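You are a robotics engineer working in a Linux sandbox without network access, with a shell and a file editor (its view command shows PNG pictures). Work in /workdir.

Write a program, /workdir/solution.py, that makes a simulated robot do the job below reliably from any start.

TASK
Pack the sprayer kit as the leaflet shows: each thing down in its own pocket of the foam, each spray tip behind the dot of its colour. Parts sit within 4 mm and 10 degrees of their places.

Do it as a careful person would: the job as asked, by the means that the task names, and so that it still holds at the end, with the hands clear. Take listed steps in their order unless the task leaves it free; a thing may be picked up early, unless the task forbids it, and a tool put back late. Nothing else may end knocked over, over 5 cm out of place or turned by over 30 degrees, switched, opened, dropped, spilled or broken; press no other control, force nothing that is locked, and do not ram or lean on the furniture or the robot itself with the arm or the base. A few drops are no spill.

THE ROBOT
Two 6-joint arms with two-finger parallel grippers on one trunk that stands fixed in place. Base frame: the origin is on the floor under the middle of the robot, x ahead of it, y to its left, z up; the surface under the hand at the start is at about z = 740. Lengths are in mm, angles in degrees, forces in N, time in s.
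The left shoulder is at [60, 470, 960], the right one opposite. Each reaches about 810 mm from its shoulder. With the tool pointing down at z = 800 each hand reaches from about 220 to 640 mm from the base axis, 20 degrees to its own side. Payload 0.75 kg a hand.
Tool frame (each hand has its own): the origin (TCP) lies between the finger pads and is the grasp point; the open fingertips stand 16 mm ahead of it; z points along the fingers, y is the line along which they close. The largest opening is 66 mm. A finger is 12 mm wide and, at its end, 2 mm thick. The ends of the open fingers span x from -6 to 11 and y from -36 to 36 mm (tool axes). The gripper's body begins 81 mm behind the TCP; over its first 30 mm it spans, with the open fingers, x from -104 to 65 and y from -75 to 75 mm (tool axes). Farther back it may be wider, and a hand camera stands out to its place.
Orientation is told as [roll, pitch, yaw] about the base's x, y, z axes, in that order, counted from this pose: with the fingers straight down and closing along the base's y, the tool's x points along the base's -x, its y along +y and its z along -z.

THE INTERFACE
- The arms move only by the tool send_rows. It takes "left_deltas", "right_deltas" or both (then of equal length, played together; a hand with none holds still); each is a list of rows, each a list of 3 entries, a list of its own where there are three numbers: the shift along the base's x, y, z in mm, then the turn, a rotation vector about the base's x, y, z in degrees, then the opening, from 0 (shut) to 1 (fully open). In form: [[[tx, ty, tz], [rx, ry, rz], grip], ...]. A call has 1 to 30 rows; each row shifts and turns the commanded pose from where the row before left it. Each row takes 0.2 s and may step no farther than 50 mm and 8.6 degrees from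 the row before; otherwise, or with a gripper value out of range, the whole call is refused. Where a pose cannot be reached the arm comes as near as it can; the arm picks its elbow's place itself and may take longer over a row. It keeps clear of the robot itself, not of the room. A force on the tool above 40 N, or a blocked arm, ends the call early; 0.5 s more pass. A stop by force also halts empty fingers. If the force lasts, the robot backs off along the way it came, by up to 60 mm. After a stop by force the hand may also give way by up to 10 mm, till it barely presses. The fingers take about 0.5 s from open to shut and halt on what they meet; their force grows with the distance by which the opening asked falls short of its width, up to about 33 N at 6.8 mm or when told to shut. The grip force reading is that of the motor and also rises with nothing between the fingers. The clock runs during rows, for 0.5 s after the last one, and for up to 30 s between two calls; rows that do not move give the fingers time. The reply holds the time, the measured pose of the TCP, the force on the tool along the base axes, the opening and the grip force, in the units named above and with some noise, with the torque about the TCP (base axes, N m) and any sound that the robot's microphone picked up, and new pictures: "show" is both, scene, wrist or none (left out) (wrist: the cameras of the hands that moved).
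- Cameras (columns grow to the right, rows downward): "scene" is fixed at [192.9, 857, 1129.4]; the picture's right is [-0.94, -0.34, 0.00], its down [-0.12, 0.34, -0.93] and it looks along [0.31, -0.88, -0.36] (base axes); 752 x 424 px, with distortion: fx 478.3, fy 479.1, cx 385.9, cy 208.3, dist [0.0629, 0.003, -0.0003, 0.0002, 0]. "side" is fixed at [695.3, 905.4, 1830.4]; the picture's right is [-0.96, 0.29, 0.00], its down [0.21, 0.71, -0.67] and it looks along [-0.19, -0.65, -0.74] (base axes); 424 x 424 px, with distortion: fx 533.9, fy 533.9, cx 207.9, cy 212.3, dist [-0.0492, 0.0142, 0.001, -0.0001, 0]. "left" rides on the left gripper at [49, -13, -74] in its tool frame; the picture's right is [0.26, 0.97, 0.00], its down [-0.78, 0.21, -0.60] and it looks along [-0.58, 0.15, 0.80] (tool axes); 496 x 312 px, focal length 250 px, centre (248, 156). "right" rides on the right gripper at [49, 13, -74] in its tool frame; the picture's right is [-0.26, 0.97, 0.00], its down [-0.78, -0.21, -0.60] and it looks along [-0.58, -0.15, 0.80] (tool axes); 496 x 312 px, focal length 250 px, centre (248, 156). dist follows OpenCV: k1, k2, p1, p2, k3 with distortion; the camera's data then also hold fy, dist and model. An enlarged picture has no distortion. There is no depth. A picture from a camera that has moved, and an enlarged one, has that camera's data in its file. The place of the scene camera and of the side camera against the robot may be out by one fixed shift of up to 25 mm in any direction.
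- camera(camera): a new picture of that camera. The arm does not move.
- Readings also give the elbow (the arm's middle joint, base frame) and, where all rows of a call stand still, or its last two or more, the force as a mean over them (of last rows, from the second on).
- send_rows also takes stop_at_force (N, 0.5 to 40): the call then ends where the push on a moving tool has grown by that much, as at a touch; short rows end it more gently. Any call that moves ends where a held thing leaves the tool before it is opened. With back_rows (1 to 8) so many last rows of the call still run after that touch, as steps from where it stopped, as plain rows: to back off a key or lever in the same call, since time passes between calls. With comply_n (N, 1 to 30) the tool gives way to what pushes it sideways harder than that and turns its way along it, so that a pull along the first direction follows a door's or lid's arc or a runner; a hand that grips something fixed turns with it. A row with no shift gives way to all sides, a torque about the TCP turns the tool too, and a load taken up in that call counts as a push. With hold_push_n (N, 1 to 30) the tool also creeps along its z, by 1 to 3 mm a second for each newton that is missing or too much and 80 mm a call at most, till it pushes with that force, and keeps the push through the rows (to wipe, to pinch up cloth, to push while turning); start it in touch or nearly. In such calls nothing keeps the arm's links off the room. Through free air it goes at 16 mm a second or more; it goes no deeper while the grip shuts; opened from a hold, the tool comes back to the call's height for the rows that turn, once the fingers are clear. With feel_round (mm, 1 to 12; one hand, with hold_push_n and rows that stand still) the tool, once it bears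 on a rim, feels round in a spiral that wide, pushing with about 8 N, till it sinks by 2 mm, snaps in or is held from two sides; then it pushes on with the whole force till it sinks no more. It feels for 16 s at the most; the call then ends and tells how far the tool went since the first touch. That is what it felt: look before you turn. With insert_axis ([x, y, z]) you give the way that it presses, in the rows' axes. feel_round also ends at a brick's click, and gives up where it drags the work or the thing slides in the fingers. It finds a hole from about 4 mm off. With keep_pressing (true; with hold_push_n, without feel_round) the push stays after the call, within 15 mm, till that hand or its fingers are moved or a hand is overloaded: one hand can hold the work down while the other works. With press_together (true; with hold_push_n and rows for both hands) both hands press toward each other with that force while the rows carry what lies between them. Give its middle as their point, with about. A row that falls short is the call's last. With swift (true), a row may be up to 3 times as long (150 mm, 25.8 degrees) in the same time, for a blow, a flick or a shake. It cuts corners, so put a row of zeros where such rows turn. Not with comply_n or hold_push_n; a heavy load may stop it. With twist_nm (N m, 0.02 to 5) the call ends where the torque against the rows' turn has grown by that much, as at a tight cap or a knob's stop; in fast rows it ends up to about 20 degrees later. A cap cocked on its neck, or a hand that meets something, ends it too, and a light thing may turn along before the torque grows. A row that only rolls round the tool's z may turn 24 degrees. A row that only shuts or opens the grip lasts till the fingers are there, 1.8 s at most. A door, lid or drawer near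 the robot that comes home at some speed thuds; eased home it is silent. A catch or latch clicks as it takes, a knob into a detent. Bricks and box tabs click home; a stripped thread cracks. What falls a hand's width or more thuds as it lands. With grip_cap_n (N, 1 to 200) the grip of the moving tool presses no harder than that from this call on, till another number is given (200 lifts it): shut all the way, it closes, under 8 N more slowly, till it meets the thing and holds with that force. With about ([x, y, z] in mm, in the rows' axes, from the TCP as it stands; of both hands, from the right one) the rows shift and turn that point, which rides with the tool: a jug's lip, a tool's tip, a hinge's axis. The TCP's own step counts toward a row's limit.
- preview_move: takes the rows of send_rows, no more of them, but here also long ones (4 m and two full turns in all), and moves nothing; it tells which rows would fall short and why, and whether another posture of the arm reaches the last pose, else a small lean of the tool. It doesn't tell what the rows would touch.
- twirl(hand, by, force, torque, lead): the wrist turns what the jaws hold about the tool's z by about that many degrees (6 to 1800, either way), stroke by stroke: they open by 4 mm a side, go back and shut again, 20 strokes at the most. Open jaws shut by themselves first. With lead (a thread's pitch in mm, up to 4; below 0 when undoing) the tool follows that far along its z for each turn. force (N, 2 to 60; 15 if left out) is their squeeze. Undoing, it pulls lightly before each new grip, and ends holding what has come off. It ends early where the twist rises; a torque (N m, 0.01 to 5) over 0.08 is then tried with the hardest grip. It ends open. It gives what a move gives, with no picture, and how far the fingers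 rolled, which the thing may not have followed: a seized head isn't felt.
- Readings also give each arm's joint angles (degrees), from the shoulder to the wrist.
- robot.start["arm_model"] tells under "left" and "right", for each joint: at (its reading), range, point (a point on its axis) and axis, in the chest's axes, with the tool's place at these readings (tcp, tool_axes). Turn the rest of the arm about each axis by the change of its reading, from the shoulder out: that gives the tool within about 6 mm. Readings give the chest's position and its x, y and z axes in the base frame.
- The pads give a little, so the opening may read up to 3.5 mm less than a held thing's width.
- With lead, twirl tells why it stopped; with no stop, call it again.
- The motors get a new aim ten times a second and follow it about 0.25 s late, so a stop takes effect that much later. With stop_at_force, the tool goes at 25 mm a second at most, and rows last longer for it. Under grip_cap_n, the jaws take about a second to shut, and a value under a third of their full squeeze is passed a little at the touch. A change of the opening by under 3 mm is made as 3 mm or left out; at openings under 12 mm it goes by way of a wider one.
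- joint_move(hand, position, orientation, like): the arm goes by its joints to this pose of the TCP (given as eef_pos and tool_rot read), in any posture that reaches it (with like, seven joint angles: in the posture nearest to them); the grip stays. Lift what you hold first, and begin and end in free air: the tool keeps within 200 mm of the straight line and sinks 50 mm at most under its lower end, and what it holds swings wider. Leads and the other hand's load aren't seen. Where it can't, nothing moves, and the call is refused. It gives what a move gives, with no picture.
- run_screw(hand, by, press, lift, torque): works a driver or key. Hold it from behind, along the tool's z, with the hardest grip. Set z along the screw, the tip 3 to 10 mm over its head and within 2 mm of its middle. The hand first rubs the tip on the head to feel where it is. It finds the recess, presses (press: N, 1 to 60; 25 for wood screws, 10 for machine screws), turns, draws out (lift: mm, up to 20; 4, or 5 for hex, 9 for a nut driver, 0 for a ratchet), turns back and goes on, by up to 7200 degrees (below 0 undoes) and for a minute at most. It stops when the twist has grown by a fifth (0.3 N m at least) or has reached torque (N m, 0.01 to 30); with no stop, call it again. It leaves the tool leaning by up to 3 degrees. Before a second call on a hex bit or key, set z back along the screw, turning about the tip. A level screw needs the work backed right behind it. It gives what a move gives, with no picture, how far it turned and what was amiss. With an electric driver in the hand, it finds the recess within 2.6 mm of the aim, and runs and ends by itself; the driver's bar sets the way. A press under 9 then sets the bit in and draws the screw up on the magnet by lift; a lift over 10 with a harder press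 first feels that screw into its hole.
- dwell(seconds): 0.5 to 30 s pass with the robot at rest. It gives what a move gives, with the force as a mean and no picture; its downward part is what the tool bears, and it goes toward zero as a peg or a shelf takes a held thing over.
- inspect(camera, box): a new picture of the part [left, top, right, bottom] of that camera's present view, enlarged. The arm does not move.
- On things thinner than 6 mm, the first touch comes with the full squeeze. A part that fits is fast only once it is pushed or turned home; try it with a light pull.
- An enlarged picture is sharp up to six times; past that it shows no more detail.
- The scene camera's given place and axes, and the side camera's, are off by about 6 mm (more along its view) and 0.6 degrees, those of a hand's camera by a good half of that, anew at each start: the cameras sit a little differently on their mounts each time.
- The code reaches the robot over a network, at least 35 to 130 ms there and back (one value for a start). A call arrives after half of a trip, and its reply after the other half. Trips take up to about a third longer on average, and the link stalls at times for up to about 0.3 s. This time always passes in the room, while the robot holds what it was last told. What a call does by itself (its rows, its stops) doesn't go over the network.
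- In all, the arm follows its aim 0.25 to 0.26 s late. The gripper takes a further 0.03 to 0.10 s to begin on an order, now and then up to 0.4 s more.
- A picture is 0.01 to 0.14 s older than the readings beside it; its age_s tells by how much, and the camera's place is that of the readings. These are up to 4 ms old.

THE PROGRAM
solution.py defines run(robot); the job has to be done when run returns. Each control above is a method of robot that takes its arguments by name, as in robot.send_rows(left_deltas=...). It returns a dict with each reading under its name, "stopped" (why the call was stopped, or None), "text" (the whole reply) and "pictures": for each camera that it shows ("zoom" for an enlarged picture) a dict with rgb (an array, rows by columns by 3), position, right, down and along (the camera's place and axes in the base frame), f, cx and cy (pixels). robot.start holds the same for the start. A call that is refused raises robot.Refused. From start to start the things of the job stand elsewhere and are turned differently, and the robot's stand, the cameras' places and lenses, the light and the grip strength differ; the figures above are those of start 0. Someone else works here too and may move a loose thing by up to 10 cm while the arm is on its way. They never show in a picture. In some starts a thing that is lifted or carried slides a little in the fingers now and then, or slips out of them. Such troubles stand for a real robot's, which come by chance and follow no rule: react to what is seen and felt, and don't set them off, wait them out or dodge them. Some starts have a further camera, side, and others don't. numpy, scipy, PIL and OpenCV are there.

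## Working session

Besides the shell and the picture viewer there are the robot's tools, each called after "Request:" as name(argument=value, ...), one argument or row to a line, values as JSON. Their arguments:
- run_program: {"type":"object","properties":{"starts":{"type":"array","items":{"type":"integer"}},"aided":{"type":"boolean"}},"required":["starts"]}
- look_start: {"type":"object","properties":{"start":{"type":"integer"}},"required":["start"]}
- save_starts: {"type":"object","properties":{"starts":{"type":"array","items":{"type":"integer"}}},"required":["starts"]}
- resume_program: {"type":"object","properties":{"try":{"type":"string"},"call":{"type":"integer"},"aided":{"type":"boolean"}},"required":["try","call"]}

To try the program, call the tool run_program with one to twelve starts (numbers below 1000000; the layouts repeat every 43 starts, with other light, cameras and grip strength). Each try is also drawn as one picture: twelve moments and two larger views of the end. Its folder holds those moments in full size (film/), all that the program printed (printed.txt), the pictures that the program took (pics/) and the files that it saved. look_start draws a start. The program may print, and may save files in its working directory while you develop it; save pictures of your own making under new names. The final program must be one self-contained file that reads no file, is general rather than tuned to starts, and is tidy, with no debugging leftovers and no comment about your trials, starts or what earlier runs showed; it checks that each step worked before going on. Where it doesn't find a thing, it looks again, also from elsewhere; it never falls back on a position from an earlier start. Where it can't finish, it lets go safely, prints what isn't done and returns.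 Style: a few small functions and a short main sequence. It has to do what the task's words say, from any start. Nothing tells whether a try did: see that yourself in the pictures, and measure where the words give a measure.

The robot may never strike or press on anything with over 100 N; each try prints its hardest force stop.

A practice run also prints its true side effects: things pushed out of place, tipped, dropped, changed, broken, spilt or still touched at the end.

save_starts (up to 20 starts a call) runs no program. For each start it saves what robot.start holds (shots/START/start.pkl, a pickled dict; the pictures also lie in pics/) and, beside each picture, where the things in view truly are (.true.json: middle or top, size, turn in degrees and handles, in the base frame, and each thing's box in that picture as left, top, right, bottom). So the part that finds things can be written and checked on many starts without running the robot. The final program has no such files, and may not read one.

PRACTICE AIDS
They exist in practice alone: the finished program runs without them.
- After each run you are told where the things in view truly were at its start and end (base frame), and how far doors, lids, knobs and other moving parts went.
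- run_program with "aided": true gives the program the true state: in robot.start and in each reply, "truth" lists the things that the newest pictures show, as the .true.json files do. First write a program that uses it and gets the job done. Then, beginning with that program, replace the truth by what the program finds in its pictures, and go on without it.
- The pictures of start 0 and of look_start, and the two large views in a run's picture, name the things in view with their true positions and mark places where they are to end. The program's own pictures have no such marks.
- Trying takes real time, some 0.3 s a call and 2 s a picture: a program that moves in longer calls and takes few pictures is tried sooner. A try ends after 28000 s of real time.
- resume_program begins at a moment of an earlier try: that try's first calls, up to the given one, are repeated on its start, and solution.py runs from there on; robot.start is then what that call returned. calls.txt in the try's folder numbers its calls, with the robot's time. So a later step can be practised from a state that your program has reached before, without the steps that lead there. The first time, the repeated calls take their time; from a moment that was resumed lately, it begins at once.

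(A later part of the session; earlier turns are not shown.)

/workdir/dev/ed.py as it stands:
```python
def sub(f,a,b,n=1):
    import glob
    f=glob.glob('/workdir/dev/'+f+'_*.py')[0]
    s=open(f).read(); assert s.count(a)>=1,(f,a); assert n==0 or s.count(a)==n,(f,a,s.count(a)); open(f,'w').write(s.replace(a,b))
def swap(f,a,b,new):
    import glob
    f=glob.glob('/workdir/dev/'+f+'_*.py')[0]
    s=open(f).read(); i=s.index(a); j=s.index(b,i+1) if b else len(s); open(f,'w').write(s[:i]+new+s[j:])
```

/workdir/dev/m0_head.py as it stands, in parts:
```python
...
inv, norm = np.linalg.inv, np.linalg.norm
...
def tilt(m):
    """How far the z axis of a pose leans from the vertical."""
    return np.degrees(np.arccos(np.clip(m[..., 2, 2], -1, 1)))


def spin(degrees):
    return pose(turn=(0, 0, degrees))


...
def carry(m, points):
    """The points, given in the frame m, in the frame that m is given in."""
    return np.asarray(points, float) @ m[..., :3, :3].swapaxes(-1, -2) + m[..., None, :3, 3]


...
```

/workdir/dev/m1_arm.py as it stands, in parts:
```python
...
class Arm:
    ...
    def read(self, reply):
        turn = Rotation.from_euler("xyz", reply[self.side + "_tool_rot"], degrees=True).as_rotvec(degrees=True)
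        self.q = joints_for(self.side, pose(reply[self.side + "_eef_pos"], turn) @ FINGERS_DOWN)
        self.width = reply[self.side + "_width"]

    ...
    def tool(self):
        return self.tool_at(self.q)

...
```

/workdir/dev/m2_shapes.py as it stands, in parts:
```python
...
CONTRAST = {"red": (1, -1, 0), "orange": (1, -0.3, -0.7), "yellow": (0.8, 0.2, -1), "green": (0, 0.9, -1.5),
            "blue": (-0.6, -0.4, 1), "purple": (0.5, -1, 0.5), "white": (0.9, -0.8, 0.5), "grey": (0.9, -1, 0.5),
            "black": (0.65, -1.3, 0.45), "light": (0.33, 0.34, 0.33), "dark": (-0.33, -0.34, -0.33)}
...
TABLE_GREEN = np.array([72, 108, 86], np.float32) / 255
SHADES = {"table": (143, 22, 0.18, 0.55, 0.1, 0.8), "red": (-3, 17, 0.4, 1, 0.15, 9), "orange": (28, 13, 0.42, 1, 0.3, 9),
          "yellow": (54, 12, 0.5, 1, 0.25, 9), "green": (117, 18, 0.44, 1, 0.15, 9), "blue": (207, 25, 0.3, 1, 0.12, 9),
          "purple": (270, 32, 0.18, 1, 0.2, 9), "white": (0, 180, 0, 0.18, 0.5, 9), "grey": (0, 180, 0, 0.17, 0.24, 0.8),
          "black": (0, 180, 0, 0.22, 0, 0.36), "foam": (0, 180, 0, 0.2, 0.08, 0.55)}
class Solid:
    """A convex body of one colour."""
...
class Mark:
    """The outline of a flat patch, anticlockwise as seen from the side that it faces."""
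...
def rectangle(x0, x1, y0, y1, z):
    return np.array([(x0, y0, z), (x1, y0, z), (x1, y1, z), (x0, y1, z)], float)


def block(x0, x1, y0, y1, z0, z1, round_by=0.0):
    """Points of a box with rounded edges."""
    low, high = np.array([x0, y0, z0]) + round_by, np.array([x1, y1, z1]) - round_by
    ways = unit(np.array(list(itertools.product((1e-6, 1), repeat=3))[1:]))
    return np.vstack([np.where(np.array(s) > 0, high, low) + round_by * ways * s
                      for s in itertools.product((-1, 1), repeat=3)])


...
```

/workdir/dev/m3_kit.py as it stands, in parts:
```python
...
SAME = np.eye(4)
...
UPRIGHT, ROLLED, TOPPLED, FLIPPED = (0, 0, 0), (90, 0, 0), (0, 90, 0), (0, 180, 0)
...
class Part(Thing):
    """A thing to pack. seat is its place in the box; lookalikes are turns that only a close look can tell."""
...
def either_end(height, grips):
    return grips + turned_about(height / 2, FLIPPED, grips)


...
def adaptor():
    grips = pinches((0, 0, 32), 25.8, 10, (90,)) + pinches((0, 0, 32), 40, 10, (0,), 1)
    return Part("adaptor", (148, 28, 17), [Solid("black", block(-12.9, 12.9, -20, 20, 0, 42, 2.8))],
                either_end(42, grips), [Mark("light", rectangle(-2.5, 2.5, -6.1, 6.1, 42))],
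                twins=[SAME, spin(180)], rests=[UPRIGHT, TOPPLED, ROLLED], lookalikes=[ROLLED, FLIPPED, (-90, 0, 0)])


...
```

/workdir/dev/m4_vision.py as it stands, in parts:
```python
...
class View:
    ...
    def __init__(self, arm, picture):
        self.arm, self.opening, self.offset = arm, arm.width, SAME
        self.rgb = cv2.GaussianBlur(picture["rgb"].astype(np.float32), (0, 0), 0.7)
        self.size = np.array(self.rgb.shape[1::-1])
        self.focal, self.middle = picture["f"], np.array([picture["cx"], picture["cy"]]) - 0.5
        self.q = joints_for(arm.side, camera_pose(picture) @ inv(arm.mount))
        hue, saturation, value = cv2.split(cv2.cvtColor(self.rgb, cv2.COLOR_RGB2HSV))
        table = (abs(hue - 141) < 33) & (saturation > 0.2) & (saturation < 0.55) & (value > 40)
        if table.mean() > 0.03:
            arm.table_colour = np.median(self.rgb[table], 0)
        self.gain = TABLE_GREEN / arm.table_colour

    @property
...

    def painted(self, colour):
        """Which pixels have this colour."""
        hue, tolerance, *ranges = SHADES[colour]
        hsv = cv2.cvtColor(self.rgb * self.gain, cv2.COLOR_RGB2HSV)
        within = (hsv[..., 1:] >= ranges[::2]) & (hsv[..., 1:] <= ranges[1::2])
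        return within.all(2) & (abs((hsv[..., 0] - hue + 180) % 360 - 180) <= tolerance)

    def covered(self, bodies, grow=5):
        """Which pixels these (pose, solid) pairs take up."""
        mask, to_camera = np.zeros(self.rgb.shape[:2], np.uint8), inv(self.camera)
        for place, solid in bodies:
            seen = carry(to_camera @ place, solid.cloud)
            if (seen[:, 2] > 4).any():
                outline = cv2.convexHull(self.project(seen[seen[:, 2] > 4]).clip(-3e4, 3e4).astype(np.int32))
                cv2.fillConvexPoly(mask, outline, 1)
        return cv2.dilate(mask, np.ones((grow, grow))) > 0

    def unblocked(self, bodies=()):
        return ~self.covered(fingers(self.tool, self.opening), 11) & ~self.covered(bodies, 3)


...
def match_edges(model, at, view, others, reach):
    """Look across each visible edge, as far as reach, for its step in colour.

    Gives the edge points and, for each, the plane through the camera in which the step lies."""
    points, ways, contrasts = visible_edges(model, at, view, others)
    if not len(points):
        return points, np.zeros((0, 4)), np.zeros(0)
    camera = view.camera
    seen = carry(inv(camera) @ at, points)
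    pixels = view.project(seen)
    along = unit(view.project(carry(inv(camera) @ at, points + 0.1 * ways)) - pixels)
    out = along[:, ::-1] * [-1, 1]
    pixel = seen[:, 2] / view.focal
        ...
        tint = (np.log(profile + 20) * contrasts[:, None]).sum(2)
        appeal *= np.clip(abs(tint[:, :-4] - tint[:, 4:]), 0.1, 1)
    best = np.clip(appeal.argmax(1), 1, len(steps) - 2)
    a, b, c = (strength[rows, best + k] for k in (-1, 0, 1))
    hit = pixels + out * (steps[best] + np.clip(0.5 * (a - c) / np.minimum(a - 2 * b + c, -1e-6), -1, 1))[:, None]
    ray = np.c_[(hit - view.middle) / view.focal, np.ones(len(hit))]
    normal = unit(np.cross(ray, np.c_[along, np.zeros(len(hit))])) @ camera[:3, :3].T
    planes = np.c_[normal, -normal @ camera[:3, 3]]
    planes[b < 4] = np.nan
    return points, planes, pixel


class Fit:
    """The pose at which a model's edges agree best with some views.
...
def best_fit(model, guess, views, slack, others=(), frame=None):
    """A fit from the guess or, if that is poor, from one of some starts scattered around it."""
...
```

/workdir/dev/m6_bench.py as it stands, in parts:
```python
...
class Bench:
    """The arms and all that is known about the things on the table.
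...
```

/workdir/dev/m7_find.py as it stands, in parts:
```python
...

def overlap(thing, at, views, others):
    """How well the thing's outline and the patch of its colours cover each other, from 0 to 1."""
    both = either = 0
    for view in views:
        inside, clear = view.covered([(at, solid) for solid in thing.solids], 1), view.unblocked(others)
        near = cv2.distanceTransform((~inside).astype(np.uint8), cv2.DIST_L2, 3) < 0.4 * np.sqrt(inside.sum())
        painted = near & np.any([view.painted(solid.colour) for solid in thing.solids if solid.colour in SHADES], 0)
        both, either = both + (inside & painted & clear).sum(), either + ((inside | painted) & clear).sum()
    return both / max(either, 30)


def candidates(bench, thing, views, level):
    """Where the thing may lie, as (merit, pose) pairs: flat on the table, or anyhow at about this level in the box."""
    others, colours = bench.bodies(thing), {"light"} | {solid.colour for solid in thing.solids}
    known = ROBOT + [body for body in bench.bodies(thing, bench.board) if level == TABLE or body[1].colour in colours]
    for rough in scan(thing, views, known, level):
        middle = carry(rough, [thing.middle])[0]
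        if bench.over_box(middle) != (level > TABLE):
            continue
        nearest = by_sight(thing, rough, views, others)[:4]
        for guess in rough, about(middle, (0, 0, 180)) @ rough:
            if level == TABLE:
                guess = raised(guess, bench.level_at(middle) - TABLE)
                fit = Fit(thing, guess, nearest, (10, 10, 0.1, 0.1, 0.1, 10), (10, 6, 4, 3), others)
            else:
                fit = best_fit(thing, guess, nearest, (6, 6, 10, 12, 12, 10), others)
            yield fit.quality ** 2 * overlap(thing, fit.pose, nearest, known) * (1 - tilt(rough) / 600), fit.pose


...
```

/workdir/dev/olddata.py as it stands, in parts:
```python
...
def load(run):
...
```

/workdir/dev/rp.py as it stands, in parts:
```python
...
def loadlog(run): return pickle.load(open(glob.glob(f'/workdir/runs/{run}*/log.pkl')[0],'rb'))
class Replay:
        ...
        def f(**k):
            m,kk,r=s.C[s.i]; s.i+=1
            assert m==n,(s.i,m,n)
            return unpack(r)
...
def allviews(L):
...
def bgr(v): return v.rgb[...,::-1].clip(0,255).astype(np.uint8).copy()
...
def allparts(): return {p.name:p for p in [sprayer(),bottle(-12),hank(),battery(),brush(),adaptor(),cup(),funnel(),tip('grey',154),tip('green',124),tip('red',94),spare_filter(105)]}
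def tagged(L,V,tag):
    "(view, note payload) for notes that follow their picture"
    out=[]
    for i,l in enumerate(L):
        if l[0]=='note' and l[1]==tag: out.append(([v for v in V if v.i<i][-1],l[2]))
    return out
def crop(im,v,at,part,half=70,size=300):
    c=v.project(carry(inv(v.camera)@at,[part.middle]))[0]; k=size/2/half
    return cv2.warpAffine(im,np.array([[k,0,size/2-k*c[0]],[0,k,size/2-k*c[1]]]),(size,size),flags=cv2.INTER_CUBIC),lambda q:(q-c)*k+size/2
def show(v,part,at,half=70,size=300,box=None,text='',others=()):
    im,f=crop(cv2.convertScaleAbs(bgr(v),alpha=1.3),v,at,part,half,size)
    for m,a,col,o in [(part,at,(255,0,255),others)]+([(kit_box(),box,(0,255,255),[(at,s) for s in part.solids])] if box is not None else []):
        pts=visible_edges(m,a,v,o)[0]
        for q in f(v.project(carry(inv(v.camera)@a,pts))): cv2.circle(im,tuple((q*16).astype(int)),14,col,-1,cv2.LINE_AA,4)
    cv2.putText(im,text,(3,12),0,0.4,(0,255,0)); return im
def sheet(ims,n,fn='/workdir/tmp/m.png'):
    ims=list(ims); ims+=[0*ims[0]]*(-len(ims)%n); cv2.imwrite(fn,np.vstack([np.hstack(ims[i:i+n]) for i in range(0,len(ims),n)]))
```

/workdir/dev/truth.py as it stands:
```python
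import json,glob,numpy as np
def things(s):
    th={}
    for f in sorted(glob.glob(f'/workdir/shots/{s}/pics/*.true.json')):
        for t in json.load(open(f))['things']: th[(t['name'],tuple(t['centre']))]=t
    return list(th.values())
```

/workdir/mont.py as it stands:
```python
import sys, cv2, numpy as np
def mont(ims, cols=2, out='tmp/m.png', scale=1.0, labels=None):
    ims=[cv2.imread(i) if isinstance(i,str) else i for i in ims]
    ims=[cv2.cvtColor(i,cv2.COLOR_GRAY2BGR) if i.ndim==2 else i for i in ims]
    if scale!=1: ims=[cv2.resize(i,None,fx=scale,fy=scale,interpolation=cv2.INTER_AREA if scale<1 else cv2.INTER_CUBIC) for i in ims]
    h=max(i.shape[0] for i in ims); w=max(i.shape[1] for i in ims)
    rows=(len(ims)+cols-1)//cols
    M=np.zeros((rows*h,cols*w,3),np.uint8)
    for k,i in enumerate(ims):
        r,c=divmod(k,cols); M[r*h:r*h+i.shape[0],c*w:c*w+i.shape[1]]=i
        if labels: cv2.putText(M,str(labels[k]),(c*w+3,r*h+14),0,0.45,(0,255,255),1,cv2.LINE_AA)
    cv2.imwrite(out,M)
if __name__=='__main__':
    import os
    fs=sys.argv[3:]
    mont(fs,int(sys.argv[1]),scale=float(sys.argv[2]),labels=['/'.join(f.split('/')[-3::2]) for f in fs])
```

View /workdir/tmp/m.png

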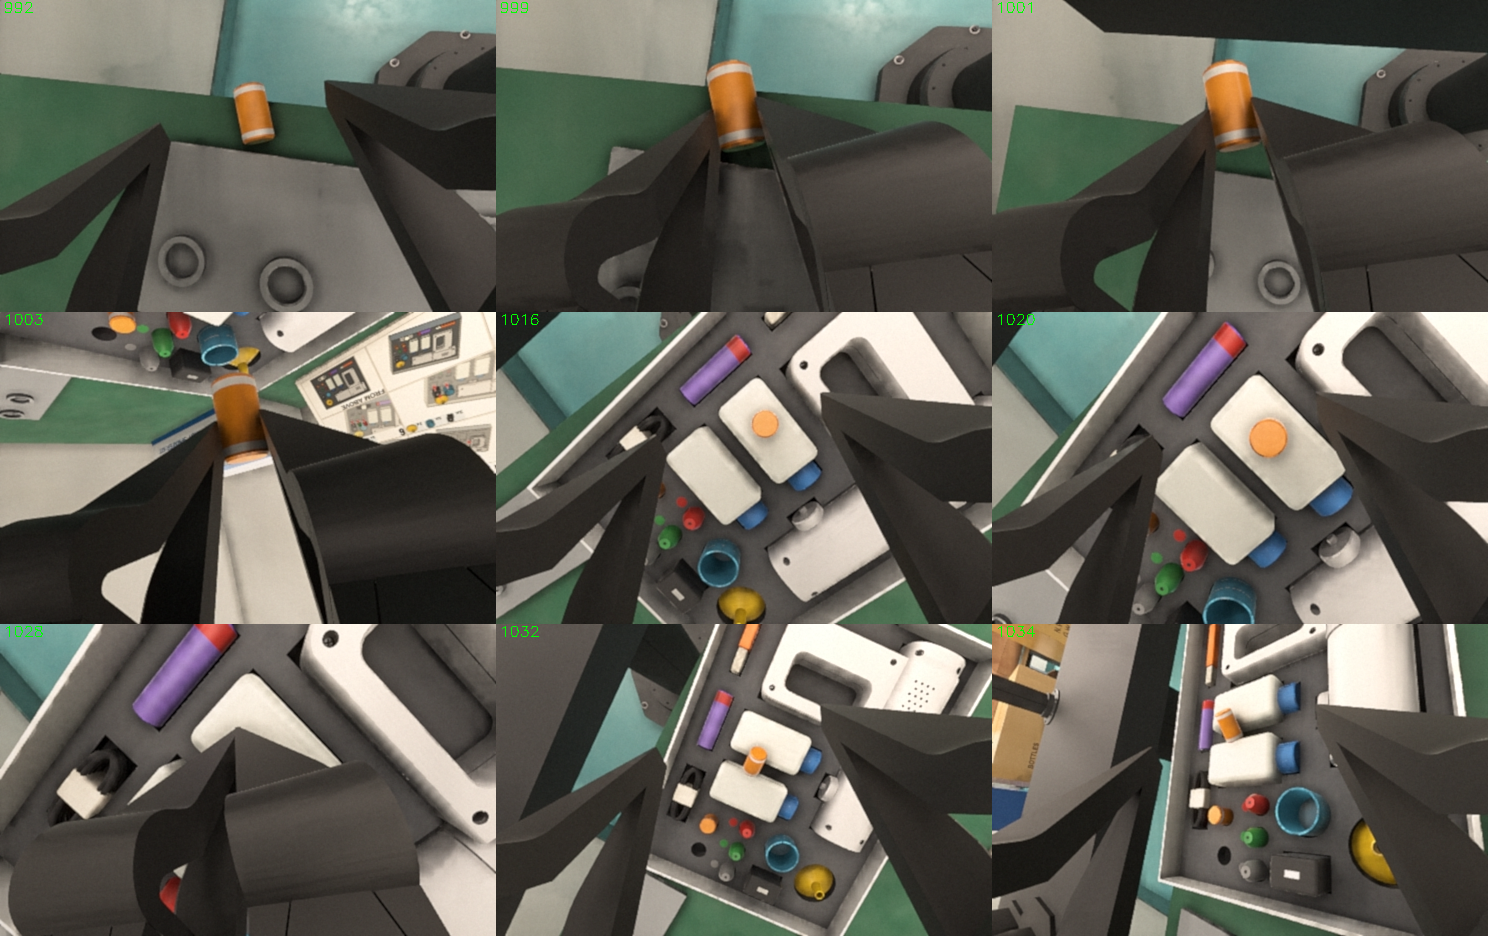

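```bash
cd /workdir; cat > tmp/s1.py <<'E'
import sys; sys.path.insert(0,'/workdir/dev')
from rp import *
out=[]
for run in sorted(glob.glob('/workdir/runs/02[4-7]*/log.pkl')):
    L=pickle.load(open(run,'rb')); b=Bench(Replay(L)); arms={a.side:a for a in b.arms}
    lastclose=None
    for i,(n,k,r) in enumerate(L):
        if n=='note' and k=='cal':
            for a,o in zip(b.arms,r[0]): a.offsets,a.lens,a.foot=o
        if n=='note' and k=='close': lastclose=i
        if n=='note' and k=='grip':
            calls=[l for l in L[lastclose:i] if l[0]=='send_rows']
            side='left' if 'left_deltas' in calls[0][1] else 'right'; a=arms[side]; T=[]
            for c in calls: a.read(c[2]); T.append(a.tool)
            fin=T[-2]
            d=np.array([(t-fin)[:3,3] for t in T[:-1]]); y=d@fin[:3,1]
            first=np.argmax(d[:,2]<15)
            out.append((abs(y[first]),abs(y[first-1]),d[first,2],len(d)-first,first))
            if abs(y[first])>2.5 or abs(d[first,2])>4: print(run.split('/')[-2],r[0],side,'y',y.round(1),'z',d[:,2].round(1),a.q.round())
o=np.array(out); print(len(o)); print(np.percentile(abs(o),[50,90,99,100],axis=0))
E
python3 tmp/s1.py
```

```text
024_start1 battery right y [-12.5 -12.7 -12.7 -12.9  -0.1   0. ] z [-146.6 -147.  -147.2 -147.3  -19.4    0. ] [   0.  -15.  136.  -12.  103. -174.]
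024_start15 grey tip left y [0.8 0.7 0.7 2.2 1.8 0. ] z [28.4 30.8 31.8  5.3 -0.3  0. ] [-50.  42.  76.  10.  45. 146.]
024_start4 bottle right y [-2.5 -1.5 -0.4  0. ] z [32.  -4.2 -3.5  0. ] [ 64.  61.  46.  14.  44. 160.]
024_start4 funnel right y [ 0.5  3.1 -1.2  0. ] z [36.3  5.1  0.7  0. ] [-4. 52. 69. 42. 71. 61.]
026_start1 grey tip right y [-1.8 -3.8  0.2  0. ] z [37.9  4.9 -0.1  0. ] [ 46.  40.  92. -24.  66. -40.]
026_start12 sprayer left y [-2.2 -0.4 -0.6  2.4 -1.2  0. ] z [25.3 32.6 32.7  7.9 -0.8  0. ] [-56.  47.  67.  17.  53. 122.]
026_start16 bottle left y [ 0.1 -1.7  0. ] z [32.5  6.8  0. ] [ -48.   48.   68.   -2.   63. -149.]
026_start16 cable hank left y [ 1.5  0.9 -0.8  2.8  0. ] z [28.2 33.7  5.3 -3.   0. ] [ -28.   46.   77.   -1.   57. -128.]
027_start18 bottle left y [0.1 2.7 2.4 0. ] z [38.9  6.8  3.   0. ] [-43.  40.  86.   2.  58. 138.]
027_start18 bottle right y [ 0.9 -2.1  0. ] z [34.2 -4.3  0. ] [ 68.  48.  73.  13.  38. 140.]
027_start18 battery right y [-10.3  -1.8  -1.    0. ] z [31.6  4.7  1.5  0. ] [  3.  42.  91. -26.  22. -76.]
027_start18 red tip right y [-0.3  5.6 -1.8  0. ] z [35.3  2.4 -3.2  0. ] [-18.  43.  86.  28.  50.  79.]
027_start8 cup right y [ 1.4 -2.1 -3.1  0.9  0. ] z [34.2 36.2  2.8  0.9  0. ] [ 37.  44.  89. -51.  52. -59.]
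027_start9 sprayer left y [3.3 3.8 1.5 0. ] z [30.6 32.8  4.4  0. ] [-48.  43.  71.   7.  50. 122.]
027_start9 cable hank left y [-1.9 -0.3 -0.2  0. ] z [34.5  4.2  1.2  0. ] [ -60.   30.  115.  -36.   13. -130.]
027_start9 brush right y [-0.8  0.6 -0.3  0. ] z [38.7  4.5  0.3  0. ] [  38.   30.  109.   99.   33. -132.]
209
[[  0.15   0.85   0.12   2.     1.  ]
 [  1.83   2.87   3.06   3.     2.  ]
 [  3.77  13.46   6.83   3.     3.  ]
 [ 12.48  15.51 146.55   6.     3.  ]]
```

```bash
cd /workdir; rm -rf runs/027_start3/pics/[2-9][0-9][0-9][0-9]_* runs/027_start3/pics/1[2-9][0-9][0-9]_*; mkdir -p old/v027; cp dev/m*.py old/v027/; python3 - <<'E'
import sys; sys.path.insert(0,'/workdir/dev')
from ed import *
from truth import *
for s in (3,6,8,15): print(s,[(t['name'],t['centre'],t['tilt']) for t in things(s) if 'filter' in t['name'] or 'board' in t['name']])
sub('m4','''        self.gain = TABLE_GREEN / arm.table_colour
''','''        self.gain = TABLE_GREEN / arm.table_colour
''')
swap('m4','    def painted(self, colour):','    def covered','''    def painted(self, colour, pixels=None):
        """Which pixels, of these or of all, have this colour."""
        hue, tolerance, *ranges = SHADES[colour]
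        hsv = cv2.cvtColor((self.rgb if pixels is None else self.colours(pixels)) * self.gain, cv2.COLOR_RGB2HSV)
        within = (hsv[..., 1:] >= ranges[::2]) & (hsv[..., 1:] <= ranges[1::2])
        return within.all(2) & (abs((hsv[..., 0] - hue + 180) % 360 - 180) <= tolerance)

''')
sub('m4','''    planes[b < 4] = np.nan
    return points, planes, pixel
''','''    planes[b < 4] = np.nan
    telling = (contrasts != CONTRAST["black"]).any(1) | view.painted("table", line).any(1)
    return points[telling], planes[telling], pixel[telling]
''')
sub('m4','''    Gives the edge points and, for each, the plane through the camera in which the step lies."""''','''    Gives the edge points and, for each, the plane through the camera in which the step lies.
    The edges of black things count only in front of the table: before the foam they mislead."""''')
swap('m7','def overlap(','def candidates','''def overlap(thing, at, views, others):
    """How well the thing's outline and the patches of its colours cover each other, from 0 to 1."""
    both = either = 0
    colours = {solid.colour for solid in thing.solids} & set(SHADES)
    for view in views:
        insides = np.array([view.covered([(at, s) for s in thing.solids if s.colour == c], 1) for c in colours])
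        painted, inside, clear = np.array([view.painted(c) for c in colours]), insides.any(0), view.unblocked(others)
        near = cv2.distanceTransform((~inside).astype(np.uint8), cv2.DIST_L2, 3) < 0.4 * np.sqrt(inside.sum())
        both += ((insides & painted).any(0) & clear).sum()
        either += ((inside | near & painted.any(0)) & clear).sum()
    return both / max(either, 30)


''')
sub('m3','''    return Part("adaptor", (148, 28, 17), [Solid("black", block(-12.9, 12.9, -20, 20, 0, 42, 2.8))],
                either_end(42, grips), [Mark("light", rectangle(-2.5, 2.5, -6.1, 6.1, 42))],
                twins=[SAME, spin(180)], rests=[UPRIGHT, TOPPLED, ROLLED], lookalikes=[ROLLED, FLIPPED, (-90, 0, 0)])''',
'''    solids = [Solid("black", block(-12.9, 12.9, -20, 20, 0, 42, 2.8)), Solid("white", block(-2.4, 2.4, -6, 6, 41.9, 42.1))]
    return Part("adaptor", (148, 28, 17), solids, either_end(42, grips), [Mark("light", rectangle(-2.5, 2.5, -6.1, 6.1, 42))],
                twins=[SAME, spin(180)], rests=[UPRIGHT, TOPPLED, ROLLED], lookalikes=[ROLLED, FLIPPED, (-90, 0, 0)])''')
E
cat > tmp/e1.py <<'E'
"close looks: quality and overlap"
import sys; sys.path.insert(0,'/workdir/dev')
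from rp import *
import collections
R=collections.defaultdict(list); P=allparts()
for run in sorted(glob.glob('/workdir/runs/02[4-7]*/log.pkl')):
    L=pickle.load(open(run,'rb')); b,V=allviews(L)
    for v,n in tagged(L,V,'close'):
        p=P[n[0]]; f=Fit(p,n[2],[v],(1,1,.8,1,1,2),(2,1)); o=overlap(p,f.pose,[v],[])
        R[n[0]].append((f.quality,o,run.split('/')[-2],v.i,round(n[2][2,3])))
for k,r in R.items():
    a=np.array([x[:2] for x in r]); print(k,len(r),'q',np.percentile(a[:,0],[10,50]),'o',np.percentile(a[:,1],[10,50]))
    for x in r:
        if x[0]>0.5 and (x[0]<0.8 or x[1]<0.6): print('     %.2f %.2f'%x[:2],*x[2:])
E
python3 tmp/e1.py
```

```text
3 [('spare filter', [245.0, -490.0, 749.0], 90), ('spare filter', [509.0, -558.0, 756.0], 0), ('kitting board', [319.0, -429.0, 746.0], 0)]
6 [('spare filter', [293.0, -204.0, 756.0], 0), ('spare filter', [314.0, -311.0, 749.0], 90), ('kitting board', [391.0, -317.0, 746.0], 0)]
8 [('spare filter', [310.0, -501.0, 756.0], 0), ('spare filter', [202.0, -225.0, 749.0], 90), ('kitting board', [278.0, -310.0, 746.0], 0)]
15 [('spare filter', [437.0, -178.0, 749.0], 90), ('spare filter', [680.0, -336.0, 756.0], 0), ('kitting board', [440.0, -315.0, 746.0], 0)]
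sprayer 47 q [0.82 0.85] o [0.61 0.81]
     0.85 0.55 026_start16 118 738
     0.89 0.49 026_start16 122 737
     0.86 0.59 027_start17 113 738
     0.85 0.57 027_start18 217 738
     0.85 0.59 027_start18 220 737
     0.52 0.79 027_start9 494 763
bottle 68 q [0.99 1.  ] o [0.84 0.95]
cable hank 30 q [0.91 0.96] o [0.33 0.85]
     0.92 0.32 024_start4 431 799
     0.83 0.33 024_start4 436 799
     0.95 0.59 026_start16 554 740
     1.00 0.31 027_start18 536 777
     0.91 0.31 027_start18 539 777
battery 28 q [0.91 1.  ] o [0.56 0.59]
     0.94 0.56 024_start1 328 740
     0.93 0.57 024_start1 333 740
     0.99 0.58 024_start15 522 739
     1.00 0.59 024_start15 525 739
     1.00 0.56 024_start15 553 800
     1.00 0.56 024_start15 557 799
     0.93 0.59 026_start1 396 739
     1.00 0.58 026_start12 571 739
     1.00 0.59 026_start12 574 739
     1.00 0.57 026_start16 595 747
     1.00 0.57 026_start16 598 746
     0.97 0.57 026_start8 597 739
     0.99 0.59 026_start8 600 739
     1.00 0.59 026_start8 627 739
     1.00 0.59 026_start8 631 739
brush 61 q [0.84 0.95] o [0.34 0.89]
     0.92 0.46 024_start15 633 800
     0.93 0.45 024_start15 636 799
     0.91 0.41 024_start4 622 799
     0.96 0.42 024_start4 626 799
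     0.55 0.83 024_start4 1371 769
     0.54 0.83 024_start4 1374 770
     0.98 0.35 026_start8 705 799
     0.96 0.35 026_start8 708 799
     0.93 0.34 027_start8 477 799
     0.93 0.34 027_start8 480 799
     0.70 0.45 027_start9 839 740
     0.85 0.31 027_start9 1153 845
     0.84 0.32 027_start9 1158 845
     0.74 0.23 027_start9 1281 788
     0.73 0.22 027_start9 1285 788
adaptor 25 q [0.57 1.  ] o [0.29 0.9 ]
     1.00 0.32 024_start15 704 799
     1.00 0.32 024_start15 707 798
cup 34 q [0.78 0.97] o [0.81 0.9 ]
     0.71 0.97 027_start9 1389 740
     0.72 0.95 027_start9 1432 741
     0.76 0.97 027_start9 1435 741
funnel 20 q [0.93 1.  ] o [0.93 0.94]
grey tip 26 q [0.97 1.  ] o [0.58 0.9 ]
     0.98 0.58 024_start15 931 740
     1.00 0.57 024_start15 934 740
     1.00 0.56 027_start8 1425 777
     1.00 0.58 027_start8 1428 778
green tip 24 q [0.89 0.99] o [0.18 0.6 ]
     0.88 0.18 024_start15 1051 777
     0.86 0.15 024_start15 1054 777
     0.99 0.50 024_start4 1015 740
     1.00 0.42 024_start4 1020 740
     1.00 0.57 026_start1 760 740
     0.95 0.60 026_start12 871 740
     1.00 0.59 027_start18 901 740
     1.00 0.55 027_start18 905 740
     0.87 0.11 027_start8 1507 777
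     0.91 0.20 027_start8 1510 777
     1.00 0.58 027_start9 1872 740
     1.00 0.55 027_start9 1876 740
red tip 26 q [0.99 1.  ] o [0.82 0.87]
filter 57 q [0.73 0.97] o [0.64 0.89]
     0.97 0.49 024_start15 1347 749
     0.94 0.49 024_start15 1350 749
     0.79 0.90 024_start15 1384 800
     0.74 0.65 024_start4 1853 757
     0.72 0.68 024_start4 1858 758
     0.70 0.49 026_start8 1347 749
     0.72 0.55 026_start8 1350 749
     0.67 0.90 026_start8 1376 799
     0.56 0.93 026_start8 1379 799
     0.57 0.87 027_start8 1771 799
```

```bash
cd /workdir; cat > tmp/e2.py <<'E'
import sys; sys.path.insert(0,'/workdir/dev')
from rp import *
P=allparts(); ims=[]
for run,ids in (('026_start8',(597,1347,1379)),('027_start8',(1507,1771)),('027_start18',(901,)),('024_start15',(1051,931,1347)),('024_start4',(1853,1371,1020))):
    L=loadlog(run); b,V=allviews(L)
    for v,n in tagged(L,V,'close'):
        if v.i in ids:
            p=P[n[0]]; ims.append(show(v,p,n[2],half=60,size=240,text='%s %d'%(run,v.i)))
            m=v.painted(p.solids[0].colour); ims.append(crop(np.dstack([m*255]*3).astype(np.uint8),v,n[2],p,60,240)[0])
            ins=v.covered([(n[2],p.solids[0])],1); ins=cv2.erode(ins.astype(np.uint8),np.ones((5,5)))>0
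            hsv=cv2.cvtColor(v.rgb*v.gain,cv2.COLOR_RGB2HSV)[ins]; print(run,v.i,n[0],np.percentile(hsv,[10,50,90],axis=0).T.ravel())
sheet(ims,6)
E
python3 tmp/e2.py
```

```text
026_start8 597 battery [  2.44 261.01 272.1    0.38   0.41   0.65   0.62   0.74   0.81]
026_start8 1347 filter [30.51 32.07 66.61  0.06  0.71  0.85  0.22  0.55  0.86]
026_start8 1379 filter [26.02 26.26 26.58  0.58  0.6   0.61  0.98  1.    1.01]
027_start8 1507 green tip [ 96.48 120.46 123.55   0.3    0.36   0.5    0.36   0.48   0.6 ]
027_start8 1771 filter [26.99 27.39 27.68  0.58  0.6   0.61  0.89  0.93  0.94]
027_start18 901 green tip [122.05 126.19 129.36   0.3    0.43   0.59   0.35   0.53   0.7 ]
024_start15 931 grey tip [ 42.29 105.34 136.83   0.02   0.04   0.08   0.19   0.26   0.37]
024_start15 1051 green tip [124.41 126.15 134.16   0.37   0.41   0.49   0.31   0.47   0.58]
024_start15 1347 filter [27.49 29.1  30.42  0.41  0.72  0.76  0.22  0.49  0.93]
024_start4 1020 green tip [124.78 129.7  135.61   0.38   0.51   0.61   0.3    0.54   0.66]
024_start4 1371 brush [21.   23.62 24.24  0.62  0.71  0.74  0.59  0.84  0.89]
024_start4 1853 filter [27.34 28.69 29.66  0.66  0.75  0.8   0.72  0.85  0.9 ]
```

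View /workdir/tmp/m.png

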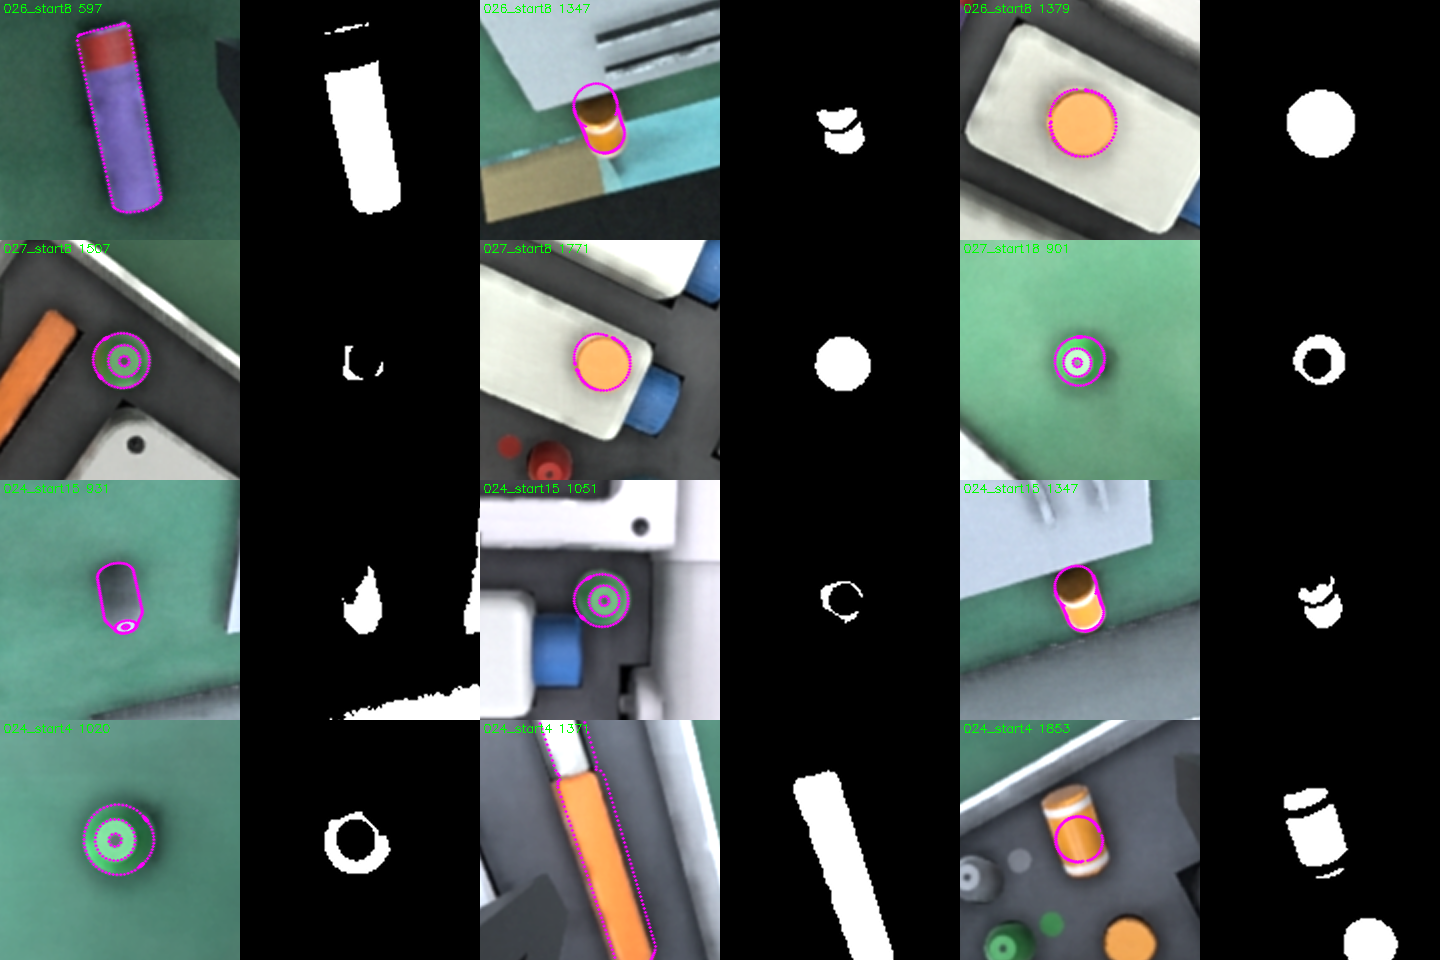

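```bash
cd /workdir; python3 - <<'E'
import sys; sys.path.insert(0,'/workdir/dev')
from rp import *
L=loadlog('027_start9'); b,V=allviews(L)
v=[v for v in V if v.i==1499][0]
im=cv2.resize(bgr(v)[0:130,280:496],None,fx=5,fy=5,interpolation=cv2.INTER_CUBIC)
cv2.imwrite('tmp/m.png',im)
E
ls tmp/*.png pics 2>/dev/null | head -40
```

```text
tmp/a.png
tmp/left.png
tmp/m.png
tmp/m1.png
tmp/m2.png
tmp/right.png

pics:
```

View /workdir/tmp/m.png

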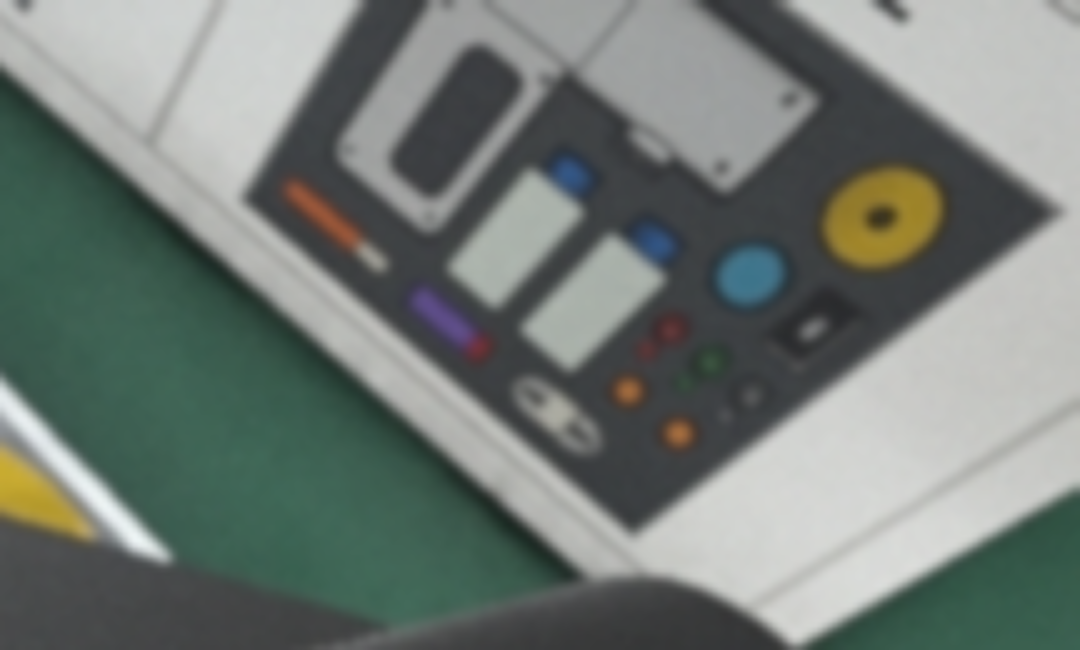

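```bash
cd /workdir; cat > tmp/e3.py <<'E'
"in-hand tracking against the truth"
import sys; sys.path.insert(0,'/workdir/dev')
from rp import *
name=sys.argv[1]; tn={'adaptor':'adaptor','cable hank':'hank'}.get(name,name)
slack=eval(sys.argv[2])
for run in sys.argv[3:]:
    L=loadlog(run); b,V=allviews(L); p=allparts()[name]; print('==',run)
    for i,l in enumerate(L):
        if l[0]=='note' and l[1] in('grip','held') and l[2][0]==name:
            v=[v for v in V if v.i<i][-1]
            if l[1]=='grip': held=inv(v.tool)@l[2][2]
            t=[t for t in L[v.i][2].get('truth',[]) if tn in t['name']]
            same=Fit(p,v.tool@held,[v],(0.1,)*6,(1,1)); mv=best_fit(p,v.tool@held,[v],slack,frame=v.tool)
            ch=mv.quality>max(same.quality+0.15,0.6)
            if ch: held=inv(v.tool)@mv.pose
            print(v.i,l[1],'same %.2f %d moved %.2f %d'%(same.quality,same.seen,mv.quality,mv.seen),mv.change[[0,2,4]].round(1),'*' if ch else ' ','tilt %.1f'%tilt(v.tool@held),'true',t and t[0]['tilt'],'dz',t and round(carry(v.tool@held,[p.middle])[0,2]-t[0]['centre'][2],1))
E
python3 tmp/e3.py adaptor "(5,.5,5,1.5,10,1.5)" 027_start17 027_start8 026_start8 027_start9
```

```text
== 027_start17
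720 grip same 1.00 77 moved 1.00 77 [ 0.1 -0.1  0.5]   tilt 0.9 true 0 dz 0.3
723 held same 1.00 77 moved 1.00 77 [ 0.1 -0.3 -0.4]   tilt 0.9 true 1 dz -0.5
727 held same 1.00 46 moved 1.00 46 [ 0.1 -0.2  0.2]   tilt 0.9 true 2 dz -0.3
733 held same 1.00 22 moved 1.00 22 [-0.1  0.  -0.5]   tilt 0.3 true 1 dz -1.1
754 held same 0.27 22 moved 1.00 25 [  0.9  -1.3 -20.8] * tilt 23.8 true 10 dz 0.1
== 027_start8
529 grip same 0.81 122 moved 0.92 100 [-0.6  0.8  5.2]   tilt 0.7 true 0 dz -1.2
532 held same 1.00 122 moved 1.00 123 [-0.2  0.5 -0.1]   tilt 0.5 true 0 dz -1.0
536 held same 1.00 55 moved 1.00 55 [-0.4  0.6 -0.4]   tilt 1.5 true 1 dz -0.2
541 held same 1.00 22 moved 1.00 22 [ 0.2 -0.2  1.3]   tilt 5.2 true 5 dz -0.2
558 held same 1.00 22 moved 1.00 22 [0.4 0.1 1. ]   tilt 5.9 true 8 dz -0.3
580 held same 1.00 22 moved 1.00 22 [ 0.8 -0.3 -1.9]   tilt 4.9 true 8 dz -0.8
599 held same 1.00 22 moved 1.00 22 [ 0.8 -0.2 -1. ]   tilt 4.5 true 8 dz -0.4
620 held same 0.27 22 moved 1.00 22 [ 1.4 -0.4 -0.4] * tilt 6.0 true 10 dz 0.3
636 held same 1.00 22 moved 1.00 22 [0. 0. 0.]   tilt 5.8 true 10 dz -0.1
657 held same 1.00 22 moved 1.00 22 [ 0.  -0.   0.2]   tilt 5.5 true 10 dz -0.4
677 held same 1.00 22 moved 1.00 22 [ 0.5 -0.6 -1.7]   tilt 6.3 true 12 dz -0.2
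689 held same 0.87 46 moved 1.00 47 [ 0.3 -0.8 -6.5]   tilt 9.8 true 7 dz 0.4
699 held same 0.98 45 moved 1.00 47 [ 0.4 -0.8 -6.4]   tilt 5.9 true 1 dz 0.2
716 held same 0.83 47 moved 1.00 35 [ 0.4 -0.5 -7.3] * tilt 1.6 true 1 dz -0.3
738 held same 1.00 46 moved 1.00 45 [-0.   0.2 -0.3]   tilt 1.5 true 1 dz 0.0
759 held same 1.00 22 moved 1.00 45 [ 1.2 -0.3 10.2]   tilt 2.1 true 3 dz -0.9
770 held same 1.00 47 moved 1.00 47 [ 0.4 -0.4 -2.7]   tilt 2.2 true 1 dz -0.4
782 held same 1.00 22 moved 1.00 45 [ 1.6 -0.2 14.7]   tilt 1.0 true 0 dz -0.6
799 held same 1.00 22 moved 1.00 46 [ 1.3 -0.3 10.3]   tilt 1.4 true 1 dz -0.3
== 026_start8
758 grip same 0.84 122 moved 1.00 103 [-0.7  1.   4.7] * tilt 4.2 true 0 dz -1.7
761 held same 1.00 94 moved 0.95 123 [ 0.5 -0.4 -4.5]   tilt 4.7 true 1 dz -2.0
765 held same 0.96 53 moved 1.00 55 [ 0.6 -0.8 -5.4]   tilt 4.1 true 0 dz -0.8
769 held same 1.00 22 moved 1.00 22 [ 0.8 -0.6  0.7]   tilt 0.5 true 4 dz -1.2
783 held same 1.00 22 moved 1.00 22 [ 1.2 -0.8 -0.6]   tilt 0.5 true 7 dz -1.5
800 held same 1.00 22 moved 1.00 22 [ 1.5 -1.1 -2.1]   tilt 0.4 true 7 dz -1.7
811 held same 1.00 22 moved 1.00 22 [ 1.5 -1.1 -1.4]   tilt 0.5 true 6 dz -1.4
830 held same 1.00 22 moved 1.00 22 [ 1.4 -0.9 -1.3]   tilt 0.3 true 7 dz -1.3
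845 held same 0.68 22 moved 1.00 22 [ 1.5 -1.  -1.5] * tilt 1.7 true 7 dz -0.1
858 held same 1.00 22 moved 1.00 22 [ 0.2 -0.5 -0.9]   tilt 2.0 true 7 dz 0.1
871 held same 1.00 22 moved 1.00 22 [ 0.3 -0.6 -1. ]   tilt 2.6 true 8 dz 0.6
883 held same 1.00 22 moved 1.00 22 [ 0.2 -0.5 -1.2]   tilt 1.6 true 7 dz -0.1
897 held same 1.00 22 moved 1.00 22 [ 0.2 -0.5 -0.8]   tilt 1.3 true 7 dz 0.5
914 held same 1.00 22 moved 1.00 22 [ 0.2 -0.3 -1.1]   tilt 1.6 true 7 dz 0.3
929 held same 1.00 22 moved 1.00 22 [ 0.1 -0.1 -0.9]   tilt 1.7 true 7 dz -0.7
== 027_start9
1347 grip same 1.00 89 moved 0.99 90 [-0.7  1.3 -0.7]   tilt 1.2 true 0 dz -1.2
1350 held same 0.29 89 moved 1.00 100 [-8.3 12.2  9.4] * tilt 8.8 true 10 dz -2.3
1354 held same 0.96 23 moved 1.00 25 [  3.5  -0.7 -13. ]   tilt 1.7 true 3 dz -1.6
1359 held same 1.00 22 moved 1.00 22 [ 0.5 -1.3  0.7]   tilt 0.7 true 1 dz -1.8
```

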